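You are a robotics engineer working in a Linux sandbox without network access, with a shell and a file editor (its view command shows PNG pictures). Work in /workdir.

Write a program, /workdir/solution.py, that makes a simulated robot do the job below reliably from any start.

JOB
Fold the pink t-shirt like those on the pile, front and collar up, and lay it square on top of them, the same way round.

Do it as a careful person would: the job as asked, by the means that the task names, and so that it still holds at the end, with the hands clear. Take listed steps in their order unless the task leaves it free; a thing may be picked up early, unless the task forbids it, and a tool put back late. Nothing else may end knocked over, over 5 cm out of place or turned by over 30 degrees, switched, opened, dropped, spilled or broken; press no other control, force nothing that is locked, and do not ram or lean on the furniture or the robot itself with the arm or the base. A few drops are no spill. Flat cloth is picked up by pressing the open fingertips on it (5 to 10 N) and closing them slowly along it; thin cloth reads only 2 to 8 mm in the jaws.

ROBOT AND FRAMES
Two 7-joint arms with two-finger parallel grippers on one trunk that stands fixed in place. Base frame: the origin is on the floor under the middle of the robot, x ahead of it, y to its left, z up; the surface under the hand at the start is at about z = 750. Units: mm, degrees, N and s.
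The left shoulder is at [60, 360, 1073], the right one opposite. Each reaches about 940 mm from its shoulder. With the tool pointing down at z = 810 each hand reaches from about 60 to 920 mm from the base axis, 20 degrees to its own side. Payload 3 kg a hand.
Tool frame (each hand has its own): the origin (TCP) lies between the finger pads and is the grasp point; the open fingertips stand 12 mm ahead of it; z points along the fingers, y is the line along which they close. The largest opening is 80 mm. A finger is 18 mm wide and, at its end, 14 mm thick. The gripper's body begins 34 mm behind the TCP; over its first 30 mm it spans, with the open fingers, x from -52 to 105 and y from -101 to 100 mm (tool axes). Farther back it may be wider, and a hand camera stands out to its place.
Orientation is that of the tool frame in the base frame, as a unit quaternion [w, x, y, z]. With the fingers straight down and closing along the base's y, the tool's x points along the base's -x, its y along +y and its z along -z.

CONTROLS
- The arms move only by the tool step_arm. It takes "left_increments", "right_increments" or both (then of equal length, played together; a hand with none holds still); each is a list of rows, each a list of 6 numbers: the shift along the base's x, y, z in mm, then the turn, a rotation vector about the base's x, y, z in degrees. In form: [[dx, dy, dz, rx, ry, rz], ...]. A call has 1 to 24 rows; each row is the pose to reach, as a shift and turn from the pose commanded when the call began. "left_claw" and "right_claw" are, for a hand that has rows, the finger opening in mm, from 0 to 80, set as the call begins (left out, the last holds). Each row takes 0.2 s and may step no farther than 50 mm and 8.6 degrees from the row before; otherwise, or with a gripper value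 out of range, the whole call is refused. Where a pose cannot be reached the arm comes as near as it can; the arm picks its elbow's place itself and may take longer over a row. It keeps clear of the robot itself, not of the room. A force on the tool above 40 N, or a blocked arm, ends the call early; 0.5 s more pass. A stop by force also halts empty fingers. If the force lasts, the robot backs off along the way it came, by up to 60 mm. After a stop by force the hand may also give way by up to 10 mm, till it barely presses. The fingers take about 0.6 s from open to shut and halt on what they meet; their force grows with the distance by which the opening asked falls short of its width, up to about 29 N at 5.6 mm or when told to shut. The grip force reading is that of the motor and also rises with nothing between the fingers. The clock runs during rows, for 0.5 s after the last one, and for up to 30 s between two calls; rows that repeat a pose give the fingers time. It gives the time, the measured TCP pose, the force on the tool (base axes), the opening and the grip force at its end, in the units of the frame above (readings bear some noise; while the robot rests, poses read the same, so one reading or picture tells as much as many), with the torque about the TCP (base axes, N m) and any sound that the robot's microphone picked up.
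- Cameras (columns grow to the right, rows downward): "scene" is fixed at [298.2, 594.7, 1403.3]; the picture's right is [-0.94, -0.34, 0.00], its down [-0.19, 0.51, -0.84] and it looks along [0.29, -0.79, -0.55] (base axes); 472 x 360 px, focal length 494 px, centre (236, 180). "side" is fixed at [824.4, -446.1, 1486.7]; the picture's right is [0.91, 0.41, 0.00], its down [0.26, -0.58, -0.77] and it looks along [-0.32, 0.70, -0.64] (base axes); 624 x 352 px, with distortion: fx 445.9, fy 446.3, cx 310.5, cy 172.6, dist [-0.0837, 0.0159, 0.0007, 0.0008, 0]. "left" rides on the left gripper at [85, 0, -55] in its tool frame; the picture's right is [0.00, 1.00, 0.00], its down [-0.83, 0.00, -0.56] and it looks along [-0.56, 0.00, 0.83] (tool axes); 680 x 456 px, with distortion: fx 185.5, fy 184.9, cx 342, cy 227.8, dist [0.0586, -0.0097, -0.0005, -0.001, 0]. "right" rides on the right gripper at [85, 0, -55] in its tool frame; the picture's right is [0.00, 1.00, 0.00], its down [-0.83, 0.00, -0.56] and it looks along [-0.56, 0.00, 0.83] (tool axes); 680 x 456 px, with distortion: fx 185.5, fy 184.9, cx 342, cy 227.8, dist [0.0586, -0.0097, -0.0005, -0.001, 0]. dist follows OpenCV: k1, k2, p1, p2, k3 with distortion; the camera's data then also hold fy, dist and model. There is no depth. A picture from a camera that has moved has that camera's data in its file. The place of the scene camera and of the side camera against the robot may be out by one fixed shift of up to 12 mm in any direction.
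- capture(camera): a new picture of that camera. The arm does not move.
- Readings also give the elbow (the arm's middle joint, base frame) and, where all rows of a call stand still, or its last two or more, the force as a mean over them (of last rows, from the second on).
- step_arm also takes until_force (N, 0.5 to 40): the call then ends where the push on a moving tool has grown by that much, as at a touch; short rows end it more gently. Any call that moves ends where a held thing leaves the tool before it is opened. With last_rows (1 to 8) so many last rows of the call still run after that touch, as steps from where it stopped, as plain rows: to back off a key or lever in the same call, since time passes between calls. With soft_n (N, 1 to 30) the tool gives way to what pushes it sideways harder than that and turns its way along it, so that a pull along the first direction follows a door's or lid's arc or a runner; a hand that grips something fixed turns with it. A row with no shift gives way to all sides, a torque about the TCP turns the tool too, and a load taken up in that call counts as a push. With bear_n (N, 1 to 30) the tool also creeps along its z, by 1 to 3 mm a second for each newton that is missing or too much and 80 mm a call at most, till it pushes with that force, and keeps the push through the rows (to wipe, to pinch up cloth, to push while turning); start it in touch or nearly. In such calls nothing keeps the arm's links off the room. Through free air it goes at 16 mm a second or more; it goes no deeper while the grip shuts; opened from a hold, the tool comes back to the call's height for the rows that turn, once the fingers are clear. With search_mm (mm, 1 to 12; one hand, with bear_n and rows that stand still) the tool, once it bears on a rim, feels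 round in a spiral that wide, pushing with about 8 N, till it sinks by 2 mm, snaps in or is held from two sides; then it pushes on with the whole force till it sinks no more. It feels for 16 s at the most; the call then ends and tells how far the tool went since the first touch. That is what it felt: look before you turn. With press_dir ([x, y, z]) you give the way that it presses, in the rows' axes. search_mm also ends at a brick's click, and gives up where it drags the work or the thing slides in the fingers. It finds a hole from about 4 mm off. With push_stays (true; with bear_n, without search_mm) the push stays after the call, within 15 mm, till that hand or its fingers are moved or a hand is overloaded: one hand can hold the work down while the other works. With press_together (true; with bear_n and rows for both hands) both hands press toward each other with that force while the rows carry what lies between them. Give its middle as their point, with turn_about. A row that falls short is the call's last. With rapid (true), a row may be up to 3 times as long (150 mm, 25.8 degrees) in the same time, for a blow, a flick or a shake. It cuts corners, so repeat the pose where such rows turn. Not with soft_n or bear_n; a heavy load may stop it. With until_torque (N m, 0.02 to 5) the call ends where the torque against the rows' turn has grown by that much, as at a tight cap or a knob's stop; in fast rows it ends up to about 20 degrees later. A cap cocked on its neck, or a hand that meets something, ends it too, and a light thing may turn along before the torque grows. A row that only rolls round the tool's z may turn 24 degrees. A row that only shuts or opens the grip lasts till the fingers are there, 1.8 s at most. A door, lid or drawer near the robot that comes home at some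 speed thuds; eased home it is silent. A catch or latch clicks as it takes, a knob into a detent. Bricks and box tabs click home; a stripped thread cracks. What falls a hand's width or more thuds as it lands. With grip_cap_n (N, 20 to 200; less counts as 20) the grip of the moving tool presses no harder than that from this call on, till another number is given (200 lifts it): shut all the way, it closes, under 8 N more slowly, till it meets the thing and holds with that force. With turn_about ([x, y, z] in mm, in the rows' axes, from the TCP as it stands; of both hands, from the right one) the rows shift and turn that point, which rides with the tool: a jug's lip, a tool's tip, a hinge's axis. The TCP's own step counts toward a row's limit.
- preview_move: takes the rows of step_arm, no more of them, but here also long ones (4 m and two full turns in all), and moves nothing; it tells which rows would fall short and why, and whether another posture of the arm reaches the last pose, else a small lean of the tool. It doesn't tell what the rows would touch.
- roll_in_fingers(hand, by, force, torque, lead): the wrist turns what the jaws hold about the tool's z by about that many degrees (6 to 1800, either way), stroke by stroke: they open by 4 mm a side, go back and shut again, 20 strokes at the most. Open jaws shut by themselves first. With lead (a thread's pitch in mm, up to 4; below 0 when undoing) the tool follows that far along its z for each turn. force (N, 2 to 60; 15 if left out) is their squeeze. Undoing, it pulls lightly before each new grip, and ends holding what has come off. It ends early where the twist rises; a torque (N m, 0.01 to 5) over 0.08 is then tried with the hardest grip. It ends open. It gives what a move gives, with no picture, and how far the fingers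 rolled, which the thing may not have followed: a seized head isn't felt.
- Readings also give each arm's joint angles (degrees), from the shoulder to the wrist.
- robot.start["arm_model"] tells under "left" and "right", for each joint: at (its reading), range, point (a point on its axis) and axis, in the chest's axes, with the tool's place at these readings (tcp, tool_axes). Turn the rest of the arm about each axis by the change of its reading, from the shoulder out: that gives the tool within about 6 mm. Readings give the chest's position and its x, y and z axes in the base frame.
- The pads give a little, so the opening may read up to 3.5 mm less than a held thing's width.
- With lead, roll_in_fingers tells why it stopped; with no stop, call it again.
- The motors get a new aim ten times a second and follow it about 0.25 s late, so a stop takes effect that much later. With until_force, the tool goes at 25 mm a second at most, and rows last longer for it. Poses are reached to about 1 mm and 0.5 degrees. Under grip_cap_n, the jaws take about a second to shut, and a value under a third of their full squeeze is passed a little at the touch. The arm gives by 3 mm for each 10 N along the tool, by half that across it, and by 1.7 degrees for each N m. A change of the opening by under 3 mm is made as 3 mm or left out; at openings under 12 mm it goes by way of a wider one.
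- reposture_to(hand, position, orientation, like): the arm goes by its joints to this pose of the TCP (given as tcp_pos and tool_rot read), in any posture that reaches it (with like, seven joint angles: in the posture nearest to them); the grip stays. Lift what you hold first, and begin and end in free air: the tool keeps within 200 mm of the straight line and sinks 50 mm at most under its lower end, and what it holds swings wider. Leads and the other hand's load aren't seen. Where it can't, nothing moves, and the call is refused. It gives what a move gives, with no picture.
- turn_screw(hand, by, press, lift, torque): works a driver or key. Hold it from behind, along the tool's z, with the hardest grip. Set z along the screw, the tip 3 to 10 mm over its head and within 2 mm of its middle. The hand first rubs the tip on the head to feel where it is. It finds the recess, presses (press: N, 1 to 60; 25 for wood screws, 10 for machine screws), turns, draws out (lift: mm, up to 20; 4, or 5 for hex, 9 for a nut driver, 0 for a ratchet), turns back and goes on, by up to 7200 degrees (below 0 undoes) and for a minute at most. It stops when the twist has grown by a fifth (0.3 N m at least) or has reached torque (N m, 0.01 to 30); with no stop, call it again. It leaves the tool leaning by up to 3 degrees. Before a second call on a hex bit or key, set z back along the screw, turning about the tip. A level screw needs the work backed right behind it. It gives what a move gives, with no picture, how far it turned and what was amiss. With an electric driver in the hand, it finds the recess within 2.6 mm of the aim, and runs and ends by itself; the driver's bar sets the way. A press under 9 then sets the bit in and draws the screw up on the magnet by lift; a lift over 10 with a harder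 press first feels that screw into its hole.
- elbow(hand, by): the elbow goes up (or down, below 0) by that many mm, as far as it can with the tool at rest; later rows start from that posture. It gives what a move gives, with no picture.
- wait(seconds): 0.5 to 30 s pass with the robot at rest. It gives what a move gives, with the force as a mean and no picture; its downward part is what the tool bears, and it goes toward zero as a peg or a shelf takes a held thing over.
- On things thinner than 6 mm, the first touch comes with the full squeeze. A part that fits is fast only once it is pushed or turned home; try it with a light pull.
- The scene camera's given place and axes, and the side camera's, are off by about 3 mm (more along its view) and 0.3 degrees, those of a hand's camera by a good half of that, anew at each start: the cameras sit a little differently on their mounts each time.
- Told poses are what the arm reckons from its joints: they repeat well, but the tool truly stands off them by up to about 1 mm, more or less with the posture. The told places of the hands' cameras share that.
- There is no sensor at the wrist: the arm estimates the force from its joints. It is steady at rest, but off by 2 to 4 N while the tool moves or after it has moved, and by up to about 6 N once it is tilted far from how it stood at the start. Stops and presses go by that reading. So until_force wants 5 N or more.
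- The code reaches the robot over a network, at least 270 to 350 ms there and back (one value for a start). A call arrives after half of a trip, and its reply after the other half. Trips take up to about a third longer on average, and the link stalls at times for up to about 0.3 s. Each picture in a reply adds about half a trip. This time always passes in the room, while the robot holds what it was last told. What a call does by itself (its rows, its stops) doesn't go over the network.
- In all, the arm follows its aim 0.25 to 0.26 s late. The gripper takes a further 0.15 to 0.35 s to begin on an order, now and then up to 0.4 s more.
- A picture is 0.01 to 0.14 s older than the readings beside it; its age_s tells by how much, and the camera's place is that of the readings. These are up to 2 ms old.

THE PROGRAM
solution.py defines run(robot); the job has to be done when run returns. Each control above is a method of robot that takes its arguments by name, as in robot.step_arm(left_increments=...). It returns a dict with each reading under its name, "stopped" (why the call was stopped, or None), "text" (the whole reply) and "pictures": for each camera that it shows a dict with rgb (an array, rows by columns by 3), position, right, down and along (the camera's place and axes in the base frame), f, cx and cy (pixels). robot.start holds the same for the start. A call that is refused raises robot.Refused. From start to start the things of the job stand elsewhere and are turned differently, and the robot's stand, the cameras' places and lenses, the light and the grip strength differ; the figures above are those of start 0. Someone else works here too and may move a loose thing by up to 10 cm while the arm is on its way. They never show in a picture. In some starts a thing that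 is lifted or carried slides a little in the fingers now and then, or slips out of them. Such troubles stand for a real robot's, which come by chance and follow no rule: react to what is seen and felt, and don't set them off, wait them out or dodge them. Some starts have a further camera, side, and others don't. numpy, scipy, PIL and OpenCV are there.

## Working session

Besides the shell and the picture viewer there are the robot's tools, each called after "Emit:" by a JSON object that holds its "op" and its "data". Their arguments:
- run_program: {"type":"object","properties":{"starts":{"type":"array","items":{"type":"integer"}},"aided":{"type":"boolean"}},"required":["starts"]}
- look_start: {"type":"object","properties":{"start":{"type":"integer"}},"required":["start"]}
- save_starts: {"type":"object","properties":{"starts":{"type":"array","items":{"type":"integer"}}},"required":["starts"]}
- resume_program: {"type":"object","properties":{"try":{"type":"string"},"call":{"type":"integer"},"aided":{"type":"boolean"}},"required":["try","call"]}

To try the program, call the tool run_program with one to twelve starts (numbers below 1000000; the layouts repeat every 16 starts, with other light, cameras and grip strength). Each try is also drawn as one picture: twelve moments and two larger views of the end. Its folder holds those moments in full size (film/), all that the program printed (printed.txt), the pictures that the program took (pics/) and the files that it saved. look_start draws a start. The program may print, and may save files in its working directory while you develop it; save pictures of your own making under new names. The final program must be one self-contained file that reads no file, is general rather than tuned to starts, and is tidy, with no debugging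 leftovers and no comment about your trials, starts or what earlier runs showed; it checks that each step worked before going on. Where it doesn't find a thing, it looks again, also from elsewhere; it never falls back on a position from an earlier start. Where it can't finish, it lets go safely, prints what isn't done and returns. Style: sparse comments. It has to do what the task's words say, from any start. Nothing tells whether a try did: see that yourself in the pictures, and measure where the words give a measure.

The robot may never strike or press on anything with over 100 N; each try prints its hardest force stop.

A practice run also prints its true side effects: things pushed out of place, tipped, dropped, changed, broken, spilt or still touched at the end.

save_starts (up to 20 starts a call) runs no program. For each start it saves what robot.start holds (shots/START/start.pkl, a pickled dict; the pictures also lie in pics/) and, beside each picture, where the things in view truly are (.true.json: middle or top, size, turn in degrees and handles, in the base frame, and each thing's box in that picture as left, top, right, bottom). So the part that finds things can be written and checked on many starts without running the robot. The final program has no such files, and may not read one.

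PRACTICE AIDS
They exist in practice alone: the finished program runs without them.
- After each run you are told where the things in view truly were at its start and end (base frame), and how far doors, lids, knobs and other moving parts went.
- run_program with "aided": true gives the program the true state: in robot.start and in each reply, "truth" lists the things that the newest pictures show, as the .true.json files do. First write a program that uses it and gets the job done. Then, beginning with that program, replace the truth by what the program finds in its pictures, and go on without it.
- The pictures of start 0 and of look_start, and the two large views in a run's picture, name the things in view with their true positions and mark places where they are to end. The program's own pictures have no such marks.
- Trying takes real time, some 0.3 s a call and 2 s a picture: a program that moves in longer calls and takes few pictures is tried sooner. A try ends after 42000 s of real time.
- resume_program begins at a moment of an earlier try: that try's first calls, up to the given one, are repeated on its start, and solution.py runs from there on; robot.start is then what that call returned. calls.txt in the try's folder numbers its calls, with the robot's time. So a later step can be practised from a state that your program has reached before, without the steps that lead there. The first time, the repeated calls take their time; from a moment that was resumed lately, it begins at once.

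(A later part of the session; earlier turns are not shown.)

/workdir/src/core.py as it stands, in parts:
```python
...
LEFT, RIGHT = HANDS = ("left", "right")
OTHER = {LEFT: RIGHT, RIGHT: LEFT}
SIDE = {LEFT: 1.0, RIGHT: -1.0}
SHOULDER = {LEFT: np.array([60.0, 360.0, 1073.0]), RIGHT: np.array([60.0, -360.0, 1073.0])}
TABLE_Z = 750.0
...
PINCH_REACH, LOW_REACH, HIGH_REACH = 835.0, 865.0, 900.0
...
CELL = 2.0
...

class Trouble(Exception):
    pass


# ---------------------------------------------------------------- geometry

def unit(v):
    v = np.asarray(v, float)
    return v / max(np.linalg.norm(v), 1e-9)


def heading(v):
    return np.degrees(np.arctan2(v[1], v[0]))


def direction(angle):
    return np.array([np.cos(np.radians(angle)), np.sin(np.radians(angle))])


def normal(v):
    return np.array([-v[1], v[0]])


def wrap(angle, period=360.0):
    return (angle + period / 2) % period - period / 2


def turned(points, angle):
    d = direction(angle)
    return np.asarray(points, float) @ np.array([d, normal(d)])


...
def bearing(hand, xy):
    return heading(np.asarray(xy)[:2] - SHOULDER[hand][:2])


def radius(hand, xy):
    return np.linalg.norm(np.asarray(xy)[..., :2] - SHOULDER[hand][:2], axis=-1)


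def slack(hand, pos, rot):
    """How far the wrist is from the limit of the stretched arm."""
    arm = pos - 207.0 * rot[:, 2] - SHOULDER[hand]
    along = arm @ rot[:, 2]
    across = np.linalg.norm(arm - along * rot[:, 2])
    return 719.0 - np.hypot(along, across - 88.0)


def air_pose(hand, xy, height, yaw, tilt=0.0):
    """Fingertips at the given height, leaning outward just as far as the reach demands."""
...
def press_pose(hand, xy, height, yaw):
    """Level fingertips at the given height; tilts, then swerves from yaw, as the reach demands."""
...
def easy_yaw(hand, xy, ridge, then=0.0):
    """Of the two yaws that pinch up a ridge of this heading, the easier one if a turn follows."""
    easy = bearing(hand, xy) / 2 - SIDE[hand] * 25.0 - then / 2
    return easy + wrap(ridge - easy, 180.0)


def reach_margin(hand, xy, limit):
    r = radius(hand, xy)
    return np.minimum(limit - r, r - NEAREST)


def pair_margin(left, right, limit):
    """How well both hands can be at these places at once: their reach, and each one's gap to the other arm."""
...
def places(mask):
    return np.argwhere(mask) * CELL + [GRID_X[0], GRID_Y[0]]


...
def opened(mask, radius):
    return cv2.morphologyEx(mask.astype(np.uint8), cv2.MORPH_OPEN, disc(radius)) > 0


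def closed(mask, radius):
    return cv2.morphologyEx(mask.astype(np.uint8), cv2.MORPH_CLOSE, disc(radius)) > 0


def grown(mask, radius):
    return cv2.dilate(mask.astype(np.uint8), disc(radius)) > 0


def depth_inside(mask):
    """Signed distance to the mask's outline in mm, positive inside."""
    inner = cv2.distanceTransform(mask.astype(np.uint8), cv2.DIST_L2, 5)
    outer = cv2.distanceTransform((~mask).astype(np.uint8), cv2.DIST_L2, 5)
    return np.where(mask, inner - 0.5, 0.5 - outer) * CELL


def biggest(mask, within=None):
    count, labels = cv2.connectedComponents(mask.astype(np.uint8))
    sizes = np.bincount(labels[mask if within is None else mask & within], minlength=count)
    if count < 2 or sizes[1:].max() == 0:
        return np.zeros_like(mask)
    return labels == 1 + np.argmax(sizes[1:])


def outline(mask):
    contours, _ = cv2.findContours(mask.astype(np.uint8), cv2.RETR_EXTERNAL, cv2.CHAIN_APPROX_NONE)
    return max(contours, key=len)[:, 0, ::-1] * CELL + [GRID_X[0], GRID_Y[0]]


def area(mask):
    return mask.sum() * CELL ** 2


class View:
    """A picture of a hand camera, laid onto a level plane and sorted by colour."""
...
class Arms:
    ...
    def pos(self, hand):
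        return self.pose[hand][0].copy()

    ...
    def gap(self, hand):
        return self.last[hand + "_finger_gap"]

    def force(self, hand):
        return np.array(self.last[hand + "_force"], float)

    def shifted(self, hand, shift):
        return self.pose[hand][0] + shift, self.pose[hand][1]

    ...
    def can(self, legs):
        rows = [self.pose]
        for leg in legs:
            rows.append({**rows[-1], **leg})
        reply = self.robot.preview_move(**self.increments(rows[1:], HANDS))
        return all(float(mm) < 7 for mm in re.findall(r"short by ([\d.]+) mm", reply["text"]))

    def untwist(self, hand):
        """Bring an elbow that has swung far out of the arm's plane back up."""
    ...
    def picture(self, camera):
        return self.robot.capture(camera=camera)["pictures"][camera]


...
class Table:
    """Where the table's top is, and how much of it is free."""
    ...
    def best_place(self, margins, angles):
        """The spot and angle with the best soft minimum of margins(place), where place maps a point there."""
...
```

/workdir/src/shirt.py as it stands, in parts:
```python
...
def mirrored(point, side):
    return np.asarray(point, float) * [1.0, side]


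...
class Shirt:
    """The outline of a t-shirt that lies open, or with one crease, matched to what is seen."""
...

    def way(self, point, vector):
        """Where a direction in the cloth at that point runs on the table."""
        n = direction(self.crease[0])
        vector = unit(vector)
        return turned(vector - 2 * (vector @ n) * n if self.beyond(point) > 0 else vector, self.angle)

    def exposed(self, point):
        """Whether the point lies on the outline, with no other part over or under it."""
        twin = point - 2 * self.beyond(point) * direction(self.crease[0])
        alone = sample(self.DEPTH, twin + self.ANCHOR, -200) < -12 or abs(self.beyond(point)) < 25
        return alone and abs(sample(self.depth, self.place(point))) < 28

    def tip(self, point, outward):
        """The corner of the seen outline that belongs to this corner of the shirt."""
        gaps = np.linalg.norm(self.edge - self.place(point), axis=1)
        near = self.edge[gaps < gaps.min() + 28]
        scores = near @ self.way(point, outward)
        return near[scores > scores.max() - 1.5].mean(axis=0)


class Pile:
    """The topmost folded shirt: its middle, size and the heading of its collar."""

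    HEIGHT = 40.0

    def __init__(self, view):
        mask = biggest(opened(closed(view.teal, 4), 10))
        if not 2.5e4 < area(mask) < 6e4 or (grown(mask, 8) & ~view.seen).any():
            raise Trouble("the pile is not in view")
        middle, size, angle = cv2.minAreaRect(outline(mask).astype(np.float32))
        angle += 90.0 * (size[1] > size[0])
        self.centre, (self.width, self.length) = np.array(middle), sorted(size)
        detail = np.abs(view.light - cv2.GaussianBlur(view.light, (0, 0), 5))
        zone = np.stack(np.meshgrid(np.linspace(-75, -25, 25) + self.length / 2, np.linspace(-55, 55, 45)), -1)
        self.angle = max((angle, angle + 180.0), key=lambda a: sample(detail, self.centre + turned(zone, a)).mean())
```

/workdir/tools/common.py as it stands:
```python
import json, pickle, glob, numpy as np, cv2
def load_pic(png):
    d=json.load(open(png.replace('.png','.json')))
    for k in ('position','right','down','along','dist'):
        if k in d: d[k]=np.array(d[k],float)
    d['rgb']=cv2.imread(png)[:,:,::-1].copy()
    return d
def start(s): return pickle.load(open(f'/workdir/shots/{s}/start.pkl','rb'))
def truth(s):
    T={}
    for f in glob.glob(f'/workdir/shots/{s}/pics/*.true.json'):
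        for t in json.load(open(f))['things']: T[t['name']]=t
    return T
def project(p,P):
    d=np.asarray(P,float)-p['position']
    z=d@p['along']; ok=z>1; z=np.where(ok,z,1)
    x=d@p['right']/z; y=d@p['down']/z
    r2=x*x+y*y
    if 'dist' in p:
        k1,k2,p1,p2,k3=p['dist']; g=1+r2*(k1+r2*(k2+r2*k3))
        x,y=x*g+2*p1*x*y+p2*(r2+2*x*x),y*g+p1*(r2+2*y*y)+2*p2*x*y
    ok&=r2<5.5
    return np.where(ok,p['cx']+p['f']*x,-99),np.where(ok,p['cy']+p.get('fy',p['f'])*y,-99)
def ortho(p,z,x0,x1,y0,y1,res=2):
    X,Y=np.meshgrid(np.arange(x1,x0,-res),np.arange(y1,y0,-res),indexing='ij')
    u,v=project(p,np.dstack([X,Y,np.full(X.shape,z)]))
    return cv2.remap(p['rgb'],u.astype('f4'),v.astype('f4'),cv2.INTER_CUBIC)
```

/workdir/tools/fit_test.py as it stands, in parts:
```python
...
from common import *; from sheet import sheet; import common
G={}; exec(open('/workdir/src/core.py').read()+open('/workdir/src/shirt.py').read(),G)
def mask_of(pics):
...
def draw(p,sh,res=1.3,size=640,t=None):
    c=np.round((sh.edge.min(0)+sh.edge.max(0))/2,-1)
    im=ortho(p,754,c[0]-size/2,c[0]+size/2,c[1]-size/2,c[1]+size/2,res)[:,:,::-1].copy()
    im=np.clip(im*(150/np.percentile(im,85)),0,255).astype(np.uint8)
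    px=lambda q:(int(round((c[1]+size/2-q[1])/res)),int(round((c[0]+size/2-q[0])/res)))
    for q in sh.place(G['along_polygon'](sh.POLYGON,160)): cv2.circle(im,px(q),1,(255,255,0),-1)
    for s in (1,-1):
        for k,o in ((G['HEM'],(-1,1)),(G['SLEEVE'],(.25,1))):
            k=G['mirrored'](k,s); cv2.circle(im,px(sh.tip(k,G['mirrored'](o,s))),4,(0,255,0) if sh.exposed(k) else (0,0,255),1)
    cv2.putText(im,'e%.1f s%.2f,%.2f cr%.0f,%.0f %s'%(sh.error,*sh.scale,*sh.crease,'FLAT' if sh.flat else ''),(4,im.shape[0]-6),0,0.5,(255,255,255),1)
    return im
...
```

View /workdir/v/a.png

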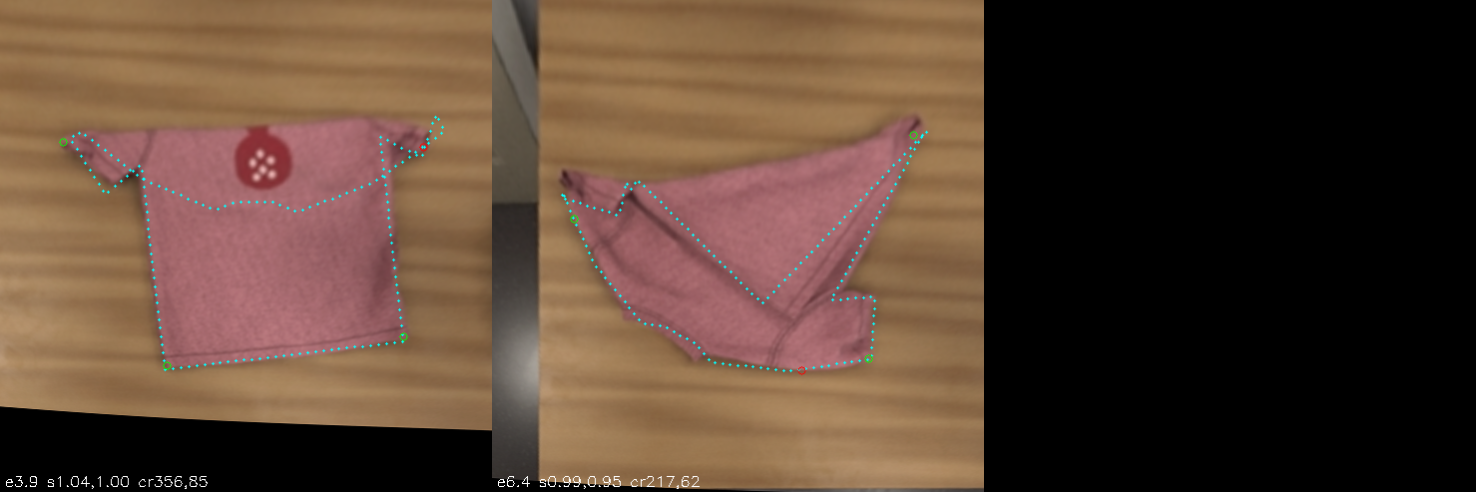

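```bash
cd /workdir && python - <<'EOF'
s=open('src/shirt.py').read()
a=s.index('    def way(self'); b=s.index('    def exposed')
s=s[:a]+s[b:]
a=s.index('    def tip(self'); b=s.index('class Pile')
s=s[:a]+'''    def tip(self, point):
        """The corner of the seen outline that belongs to this corner of the shirt."""
        guess = self.place(point)
        gaps = np.linalg.norm(self.edge - guess, axis=1)
        near = self.edge[gaps < gaps.min() + 28]
        scores = near @ unit(guess - self.edge.mean(axis=0))
        return near[scores > scores.max() - 1.5].mean(axis=0)


class Slab:
    """A folded, roughly oblong piece whose length runs near the given heading."""

    def __init__(self, mask, angle):
        core = biggest(opened(mask, 24))
        if not core.any():
            raise Mishap("the folded shirt is not in view")
        middle, _, turn = cv2.minAreaRect(outline(core).astype(np.float32))
        self.angle = angle + wrap(turn - angle, 90.0)
        body = turned(places(core) - middle, -self.angle)
        low, high = np.percentile(body, [2, 98], axis=0)
        self.centre = middle + turned((low + high) / 2, self.angle)
        self.length, self.width = (high - low) / 0.96 + CELL
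        self.mask, self.points = mask, turned(places(mask) - self.centre, -self.angle)
        self.overhang = (np.abs(self.points) - [self.length / 2, self.width / 2]).max()
        self.fill = area(mask) / (self.length * self.width)

    def place(self, *xy):
        return self.centre + turned(xy, self.angle)

    def end(self, sign, across=0.0, span=10.0):
        band = self.points[np.abs(self.points[:, 1] - across) < span]
        return sign * np.percentile(sign * band[:, 0], 99.5) if len(band) else sign * self.length / 2

    def side(self, sign, along, span=14.0):
        band = self.points[np.abs(self.points[:, 0] - along) < span]
        return sign * np.percentile(sign * band[:, 1], 99) if len(band) else sign * self.width / 2


'''+s[b:]
open('src/shirt.py','w').write(s)
s=open('src/core.py').read()
s=s.replace('''class Trouble(Exception):
    pass
''','''class Trouble(Exception):
    """The job cannot go on."""


class Mishap(Exception):
    """A step failed and can be made good."""
''')
open('src/core.py','w').write(s)
s=open('tools/fit_test.py').read()
s=s.replace("sh.tip(k,G['mirrored'](o,s))","sh.tip(k)")
open('tools/fit_test.py','w').write(s)
EOF
cat > src/job.py <<'EOF'


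# ---------------------------------------------------------------- job

# A grip: distance from the side edge, distance from the end edge, turn of the jaws from square to the crease, opening.
HEM_HOLD = (13.0, 20.0, 0.0, 38.0)
HEM_FOLD = (14.0, 14.0, 0.0, 32.0)
SLEEVE_FOLD = (24.0, 10.0, 0.0, 38.0)
END_FOLD = (17.0, 24.0, 0.0, 40.0)
CARRY = (20.0, 0.0, 54.0)
FOLDED_WIDTH, FOLDED_LENGTH = 180.0, 216.0


class Grip:
    def __init__(self, xy, ridge, opening):
        self.xy, self.ridge, self.opening = np.asarray(xy, float), ridge, opening

    def gathered(self, inward):
        """From the tool to where the inner finger meets the cloth."""
        jaw = normal(direction(self.ridge))
        return jaw * np.sign(jaw @ inward) * self.opening / 2


def tip_grip(mask, tip):
    points = places(mask)
    near = points[np.linalg.norm(points - tip, axis=1) < 45]
    inward = unit((near if len(near) > 10 else points).mean(axis=0) - tip)
    return Grip(tip + 17.0 * inward, heading(inward), 42.0)


def either_way(first, second, limits):
    """The margin of the better way to share two paths between the hands."""
    return np.maximum(*[np.min([pair_margin(l, r, limit) for l, r, limit in zip(left, right, limits)], axis=0)
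                        for left, right in ((first, second), (second, first))])


class Job:
    def __init__(self, robot):
        self.arms = Arms(robot)
        self.views = [View(robot.start["pictures"][hand]) for hand in HANDS]
        self.table = self.pile = None
        self.spot = np.array([550.0, 0.0])
        self.tries = 0

    def move(self, *args, **options):
        why = self.arms.move(*args, **options)
        if why:
            raise Mishap(why)

    def holds(self, hand):
        return 0.7 < self.arms.gap(hand) < 28

    def check_hold(self, hands):
        if not all(self.holds(hand) for hand in hands):
            raise Mishap("the cloth slipped out")

    # ---- looking

    def cloth(self, views):
        pink = np.any([v.pink for v in views], axis=0) & ~np.any([v.wood for v in views], axis=0)
        return biggest(closed(opened(pink, 3), 4), grown(self.table.top, 20))

    def look_pose(self, hand, xy, height=400.0):
        out = np.asarray(xy, float) - SHOULDER[hand][:2]
        return air_pose(hand, SHOULDER[hand][:2] + unit(out) * np.clip(np.linalg.norm(out), 430, 740), height, 0.0, -12.0)

    def look(self, centre, before=(), jaws=None):
        self.spot = np.asarray(centre, float)
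        self.move([*before, {h: self.look_pose(h, self.spot + [15, SIDE[h] * 170]) for h in HANDS}], jaws, 130)
        for hand in HANDS:
            self.arms.untwist(hand)
        self.views = [View(self.arms.picture(hand)) for hand in HANDS]
        return self.cloth(self.views)

    def let_go(self, centre, hands=HANDS, opening=46):
        rise = {h: self.arms.shifted(h, [0, 0, 70]) for h in hands}
        return self.look(centre, [1, (rise, 35)], dict.fromkeys(hands, opening))

    def survey(self):
        views = list(self.views)
        self.table = Table(views)
        mask = self.cloth(views)
        self.look(places(mask if area(mask) > 5000 else self.table.free).mean(axis=0))
        self.table = Table(views + self.views)
        return self.cloth(self.views)

    def front_up(self, mask):
        prints = np.any([v.seen & (v.red > 0.85) for v in self.views], axis=0)
        return area(opened(closed(prints & mask, 6), 6)) > 1300

    def find_pile(self, near=None):
        if near is None:
            teal = biggest(opened(np.any([v.teal for v in self.views], axis=0) & grown(self.table.top, 60), 10))
            near = places(teal).mean(axis=0) if teal.any() else self.spot + [0, -400]
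        hand = min(HANDS, key=lambda h: radius(h, near))
        self.move([{hand: self.look_pose(hand, near + [40, 0], 330)}], stride=130)
        self.pile = Pile(View(self.arms.picture(hand), Pile.HEIGHT))

    # ---- pinching

    def press(self, grips, yaws, top, others=None):
        def leg(height):
            return {h: press_pose(h, g.xy, height, yaws[h]) for h, g in grips.items()}

        down = leg(top - 3)
        above = [{h: (pos + [0, 0, rise], rot) for h, (pos, rot) in down.items()} for rise in (100, 32, 10)]
        self.move([{**above[0], **(others or {})}, (above[1], 70), (above[2], 25), (down, 11)],
                  {h: g.opening for h, g in grips.items()}, 130)
        for step in (2.5, 3.5, 5.0, 6.0, 6.0):
            push = {h: self.arms.force(h)[2] for h in grips}
            rise = {h: -step if f < 3.5 else (f - 9) / 3.3 if f > 15 else 0.0 for h, f in push.items()}
            if not any(rise.values()):
                break
            self.move([{h: self.arms.shifted(h, [0, 0, rise[h]]) for h in grips}])

    def pinch(self, grips, yaws=None, top=3.0, others=None, inward=None):
        yaws = yaws or {h: easy_yaw(h, g.xy, g.ridge) for h, g in grips.items()}
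        for _ in range(2):
            self.press(grips, yaws, top, others)
            self.move([1], dict.fromkeys(grips, 0))
            grips = {h: Grip(g.xy + (0 if inward is None else 6 * inward), g.ridge, g.opening + 8)
                     for h, g in grips.items() if not self.holds(h)}
            if not grips:
                return
        raise Mishap("the fingers closed on nothing")

    # ---- spreading

    def pick_up(self, mask):
        hand = min(HANDS, key=lambda h: radius(h, places(mask).mean(axis=0)))
        depth = np.minimum(depth_inside(mask), self.table.room + 15)
        points = places(depth > min(35.0, 0.7 * depth.max()))
        scores = points @ direction(SIDE[hand] * 90 + 70 * self.tries) + 4 * reach_margin(hand, points, 790).clip(max=0)
        self.tries += 1
        grip = Grip(points[np.argmax(scores)], 0.0, 50.0)
        self.pinch({hand: grip}, top=15.0 if area(mask) < 5e4 else 7.0)
        return hand

    def take_lowest_point(self, holder):
        """Hang the shirt from one hand, trail it out on the table and pinch its end with the other."""
        taker, arms, space = OTHER[holder], self.arms, self.table.space
        _, spot, angle = self.table.best_place(lambda place: [
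            reach_margin(holder, place(0, 0), 860), reach_margin(holder, place(470, 0), LOW_REACH),
            pair_margin(*[place(150, 0), place(470, 0)][::-1 if holder == LEFT else 1], PINCH_REACH),
            reach_margin(taker, place(0, 0), 800), radius(taker, place(0, 0)) - 350, radius(holder, place(470, 0)) - 350,
            space(place(0, 0), 60), space(place(200, 0), 100), space(place(470, 0), -70)],
            SIDE[holder] * 90 + np.arange(-45, 46, 15))
        way, yaw = direction(angle), arms.yaw(holder)
        rise = {holder: arms.shifted(holder, [0, 0, 110]), taker: arms.shifted(taker, [0, SIDE[taker] * 30, 60])}
        self.move([int(self.holds(taker)), (rise, 60),
                   {holder: air_pose(holder, spot, 560, yaw), taker: self.look_pose(taker, spot - 340 * way, 380)}, 3,
                   ({holder: air_pose(holder, spot + 235 * way, 345, yaw)}, 70),
                   ({holder: air_pose(holder, spot + 470 * way, 130, yaw),
                     taker: self.look_pose(taker, spot + 70 * way + [30, 0], 290)}, 75)], {taker: 60}, 120)
        self.check_hold([holder])
        self.spot = spot + 200 * way
        mask = self.cloth([View(arms.picture(taker))])
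        points = places(mask & (self.table.room > 0))
        if len(points) < 500:
            raise Mishap("the trailing end is not in view")
        reach = points @ way
        self.pinch({taker: tip_grip(mask, points[reach < reach.min() + 2].mean(axis=0))}, inward=way)

    def open_out(self, holder, regrips):
        for _ in range(regrips):
            self.take_lowest_point(holder)
            holder = OTHER[holder]
        return self.stretch_and_lay()

    def stretch_and_lay(self):
        """Pull the shirt taut between the hands and draw it out on the table."""
        arms, space = self.arms, self.table.space
        _, spot, angle = self.table.best_place(lambda place: [
            pair_margin(place(0, 250), place(0, -250), LOW_REACH), pair_margin(place(-350, 250), place(-350, -250), 930) - 40,
            pair_margin(place(-290, 160), place(-290, -160), PINCH_REACH), space(place(0, 250), 10), space(place(0, -250), 10),
            space(place(-300, 170), 15), space(place(-300, -170), 15)], range(-50, 51, 10))

        def abreast(ahead, span, height):
            return {h: air_pose(h, spot + turned((ahead, SIDE[h] * span / 2), angle), height, angle - SIDE[h] * 80)
                    for h in HANDS}

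        span = min(np.linalg.norm(arms.pos(LEFT) - arms.pos(RIGHT)), 430)
        rise = {h: arms.shifted(h, [0, 0, 60]) for h in HANDS}
        self.move([(rise, 60), abreast(-350, span, 390)], stride=85)
        self.check_hold(HANDS)
        arms.move([(abreast(-350, min(span + 230, 560), 390), 5)], until_force=5.5)
        self.check_hold(HANDS)
        span = np.linalg.norm(arms.pos(LEFT) - arms.pos(RIGHT)) - 14
        self.move([abreast(-20, span, 50), abreast(0, span - 14, 16)], stride=58)
        return self.let_go(spot + turned((-150, 0), angle))

    def folding_margins(self, place):
        margins = [self.table.space(place(*mirrored(point, side)), 5)
                   for point in (HEM, CUFF, SLEEVE, SHOULDER_SEAM, COLLAR) for side in (1, -1)]
        limits = (PINCH_REACH, LOW_REACH)
        for side in (1, -1):
            margins.append(either_way([place(85, side * 222), place(85, 0)],
                                      [place(-190, side * 143), place(-190, side * 75)], limits))
        margins.append(np.maximum(*[either_way(*[[place(end * 180, y), place(-end * 135, y)] for y in (72, -72)],
                                               (PINCH_REACH - 30, LOW_REACH)) for end in (1, -1)]))
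        return margins

    def lay_by_hem(self, shirt):
        """Lift the shirt by its hem corners and lay it out face down. Returns None if they are out of reach."""
        from_side, from_end, turn, opening = HEM_HOLD
        corners = [shirt.tip(mirrored(HEM, side)) for side in (1, -1)]
        corners.sort(key=lambda c: -pair_margin(c, corners[0] + corners[1] - c, PINCH_REACH) if corners else 0)
        return corners
EOF
python - <<'EOF'
s=open('/workdir/src/job.py').read()
s=s[:s.index('    def lay_by_hem')]+'''    def lay_by_hem(self, shirt, corners):
        """Lift the shirt by its hem corners and lay it out face down."""
        arms, (from_side, from_end, turn, opening) = self.arms, HEM_HOLD
        across = unit(corners[LEFT] - corners[RIGHT])
        away = np.sign(normal(across) @ (corners[LEFT] - shirt.edge.mean(axis=0)))
        inward, flip = -away * normal(across), self.front_up(shirt.mask)
        grips = {h: Grip(corners[h] - SIDE[h] * from_side * across + from_end * inward,
                         heading(across) + SIDE[h] * away * turn, opening) for h in HANDS}
        swing = {h: -2 * SIDE[h] * away * turn * flip for h in HANDS}
        side = -away if flip else away
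        _, centre, angle = self.table.best_place(lambda place: self.folding_margins(place) + [
            pair_margin(place(-178, side * 145), place(-178, -side * 145), LOW_REACH),
            pair_margin(place(235, side * 145), place(235, -side * 145), HIGH_REACH) + 15],
            np.arange(-55, 56, 5) + (0 if side > 0 else 180))
        self.pinch(grips, {h: easy_yaw(h, g.xy, g.ridge, swing[h]) for h, g in grips.items()}, inward=inward)
        span = np.linalg.norm(grips[LEFT].xy - grips[RIGHT].xy) - opening * np.sin(np.radians(turn)) + 4
        veer = wrap(angle + side * 90 - heading(across))
        yaws = {h: easy_yaw(h, g.xy, arms.yaw(h), swing[h]) + swing[h] + veer for h, g in grips.items()}

        def abreast(along, height):
            return {h: air_pose(h, centre + turned((along, SIDE[h] * side * span / 2), angle), height, yaws[h])
                    for h in HANDS}

        start = next((x for x in range(265, 150, -10) if all(slack(h, *p) > 5 for h, p in abreast(x, 420).items())), 150)
        rise = {h: arms.shifted(h, [*(30 * inward), 70]) for h in HANDS}
        self.move([(rise, 45), abreast(start, 420), 2], stride=80)
        self.check_hold(HANDS)
        self.move([abreast(50, 220), abreast(-150, 30), (abreast(-178, 12), 25)], stride=58)
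        return self.let_go(centre)

    def reachable(self, shirt, point, limit=PINCH_REACH + 15):
        """A pair of the shirt's corners by the hand that takes each, if both lie free and within reach."""
        points = [mirrored(point, side) for side in (1, -1)]
        if not all(shirt.exposed(p) for p in points):
            return None
        tips = [shirt.tip(p) for p in points]
        left, right = max((tips, tips[::-1]), key=lambda pair: pair_margin(*pair, limit))
        if pair_margin(left, right, limit) < -5 or min(self.table.space(left), self.table.space(right)) < -8:
            return None
        return {LEFT: left, RIGHT: right}

    def spread(self, shirt):
        """One step toward a shirt that lies open and face down."""
        hem, sleeves = (self.reachable(shirt, point) if shirt.error < 10 else None for point in (HEM, SLEEVE))
        if hem and 255 < np.linalg.norm(hem[LEFT] - hem[RIGHT]) < 345:
            return self.lay_by_hem(shirt, hem)
        if sleeves:
            self.pinch({h: tip_grip(shirt.mask, sleeves[h]) for h in HANDS})
            return self.stretch_and_lay()
        return self.open_out(self.pick_up(shirt.mask), 2)

    def ready(self, shirt):
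        if not shirt.flat or shirt.error > 6.5 or self.front_up(shirt.mask):
            return False
        return min(self.folding_margins(lambda *xy: shirt.centre + turned(xy, shirt.angle))) > -30

    # ---- folding

    def fold(self, grips, point, inward, top, arch, centre):
        """Carry two gripped corners over the crease that runs through point, square to inward."""
        crease, plans = heading(normal(inward)), []
        for order in (grips, grips[::-1]):
            paths, yaws = {}, {}
            for hand, grip, other in zip(HANDS, order, order[::-1]):
                gathered = grip.gathered(inward + 0.3 * unit(other.xy - grip.xy))
                arm = (point - grip.xy - gathered) @ inward
                goal = grip.xy + gathered + (2 * arm - 10 - gathered @ inward) * inward
                swing = 2 * wrap(crease - grip.ridge, 180.0)
                swing *= abs(swing) < 120
                yaws[hand] = easy_yaw(hand, grip.xy, grip.ridge, swing)
                yaw = yaws[hand] + wrap(heading(press_pose(hand, grip.xy, top, yaws[hand])[1][:, 1]) - 90 - yaws[hand])
                paths[hand] = [(grip.xy + (goal - grip.xy) * (1 - np.cos(np.pi * s)) / 2,
                                top + s * (top + 6) + (14 + arch * arm) * np.sin(np.pi * s) ** 0.7,
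                                yaw + s * (yaws[hand] + swing - yaw)) for s in np.arange(0.125, 1.01, 0.125).clip(max=0.9999)]
            margin = min(pair_margin(order[0].xy, order[1].xy, PINCH_REACH),
                         pair_margin(paths[LEFT][-1][0], paths[RIGHT][-1][0], LOW_REACH))
            legs = [{h: air_pose(h, *paths[h][i]) for h in HANDS} for i in range(8)]
            plans.append((margin, dict(zip(HANDS, order)), yaws, legs))
        plans.sort(key=lambda plan: -plan[0])
        for _, chosen, yaws, legs in plans + plans[:1]:
            if self.arms.can([{h: press_pose(h, g.xy, top, yaws[h]) for h, g in chosen.items()}, legs[3], legs[-1]]):
                break
        self.pinch(chosen, yaws, top, inward=inward)
        self.move(legs)
        self.check_hold(HANDS)
        return self.let_go(centre, opening=40)

    def fold_side(self, shirt, side, offset):
        along = direction(shirt.angle)
        inward = -side * normal(along)
        grips = []
        for point, toward, (from_side, from_end, turn, opening) in ((HEM, 1, HEM_FOLD), (SLEEVE, -1, SLEEVE_FOLD)):
            xy = shirt.tip(mirrored(point, side)) + from_side * inward + toward * from_end * along
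            grips.append(Grip(xy, shirt.angle - side * toward * turn, opening))
        return self.fold(grips, shirt.centre - offset * inward, inward, 3.0, 0.5, shirt.centre)

    def fold_sides(self, shirt):
        def crowding(side):
            return radius(LEFT, shirt.place(mirrored(SLEEVE, side)))

        first = min((1, -1), key=crowding)
        mask = self.fold_side(shirt, first, FOLDED_WIDTH / 2)
        shirt = Shirt(mask, np.array([*shirt.centre, shirt.angle, *shirt.scale, first * 90.0, FOLDED_WIDTH / 2]))
        if shirt.error > 9:
            raise Mishap("the first side did not fold cleanly")
        offset = FOLDED_WIDTH / 2 + np.clip(0.6 * (FOLDED_WIDTH / 2 - shirt.crease[1] * shirt.scale[1]), -10, 10)
        return Slab(self.fold_side(shirt, -first, offset), shirt.angle)

    def fold_half(self, strip):
        """Returns the packet, its length running from the crease to the collar, and whether it lies face up."""
        from_side, from_end, _, opening = END_FOLD
        crease = strip.end(1, span=70) - FOLDED_LENGTH
        options = []
        for end in (-1, 1):
            grips = []
            for side in (1, -1):
                across = strip.side(side, end * (strip.length / 2 - 45)) - side * from_side
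                grips.append(Grip(strip.place(strip.end(end, across) - end * from_end, across), strip.angle + 90, opening))
            paths = [[g.xy, g.xy - end * 320 * direction(strip.angle)] for g in grips]
            options.append((min(either_way(*paths, (PINCH_REACH - 30, LOW_REACH)), 5) - end, end, grips))
        _, end, grips = max(options, key=lambda option: option[0])
        inward = -end * direction(strip.angle)
        mask = self.fold(grips, strip.place(crease, 0), inward, 7.0, 0.33, strip.place(crease - end * 100, 0))
        return Slab(mask, heading(inward)), end > 0

    # ---- stacking

    def stack(self, packet, face_up):
        """Lift the packet by its crease and draw it onto the pile, collar first."""
        arms, pile, (from_end, turn, opening) = self.arms, self.pile, CARRY
        ahead, way = direction(packet.angle), direction(pile.angle)
        grip = Grip(packet.place(packet.end(-1) + from_end, 0), packet.angle + 90 + turn, opening)
        goal = pile.centre + (22 - packet.length / 2) * way
        hand = min(HANDS, key=lambda h: max(radius(h, goal), radius(h, grip.xy)))
        veer = wrap(pile.angle - packet.angle + (0 if face_up else 180))

        def strain(plan):
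            yaw, swing = plan
            return abs(swing) / 20 + max(abs(yaw - bearing(hand, grip.xy) + SIDE[hand] * 45),
                                         abs(yaw + swing - bearing(hand, goal) + SIDE[hand] * 45))

        yaw, swing = min(((wrap(grip.ridge, 180.0) + a, veer + b) for a in (-180, 0, 180) for b in (-360, 0, 360)), key=strain)
        aside = self.look_pose(OTHER[hand], grip.xy + [-50, SIDE[OTHER[hand]] * 380])
        self.pinch({hand: grip}, {hand: yaw}, 9.0, {OTHER[hand]: aside}, ahead)
        hang = packet.length - 25
        top = Pile.HEIGHT + hang + 20
        start, end = grip.xy + 0.7 * hang * ahead, goal + (hang + 30) * way
        self.move([({hand: air_pose(hand, grip.xy + 15 * ahead, 50, yaw)}, 25), ({hand: air_pose(hand, start, top + 20, yaw)}, 45)]
                  + [({hand: air_pose(hand, start + s * (end - start), top + 20, yaw + s * swing)}, 45)
                     for s in np.arange(1, 11) / 10] + [3], stride=60)
        self.check_hold([hand])
        self.move([{hand: air_pose(hand, end, top, yaw + swing)},
                   {hand: air_pose(hand, goal + 20 * way, Pile.HEIGHT + 30, yaw + swing)},
                   ({hand: air_pose(hand, goal, Pile.HEIGHT + 14, yaw + swing)}, 15)], stride=36)
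        self.move([1, ({hand: arms.shifted(hand, [0, 0, 70])}, 35), {hand: self.look_pose(hand, pile.centre + [40, 0], 330)}],
                  {hand: 50}, 130)
        return Slab(self.cloth([View(arms.picture(hand), Pile.HEIGHT + 10)]), pile.angle)

    # ---- the whole

    def recover(self):
        arms = self.arms
        holders = [h for h in HANDS if self.holds(h) and arms.pos(h)[2] > TABLE_Z + 100]
        if holders:
            return self.open_out(holders[0], 1)
        return self.let_go(self.spot)

    def work(self):
        mask = self.survey()
        self.find_pile()
        for _ in range(16):
            try:
                if mask is None:
                    mask = self.recover()
                if area(mask) < 8000:
                    raise Trouble("the shirt is not in view")
                shirt = Shirt(mask)
                if not self.ready(shirt):
                    mask = self.spread(shirt)
                    continue
                packet, face_up = self.fold_half(self.fold_sides(shirt))
                self.find_pile(self.pile.centre)
                return self.stack(packet, face_up)
            except Mishap as mishap:
                self.note(mishap)
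                mask = None
        raise Trouble("the shirt would not fold")

    def note(self, mishap):
        print("Starting again:", mishap)


def run(robot):
    try:
        Job(robot).work()
    except Trouble as trouble:
        print("Not done:", trouble)
'''
open('/workdir/src/job.py','w').write(s)
EOF
```

```text
(no output)
```

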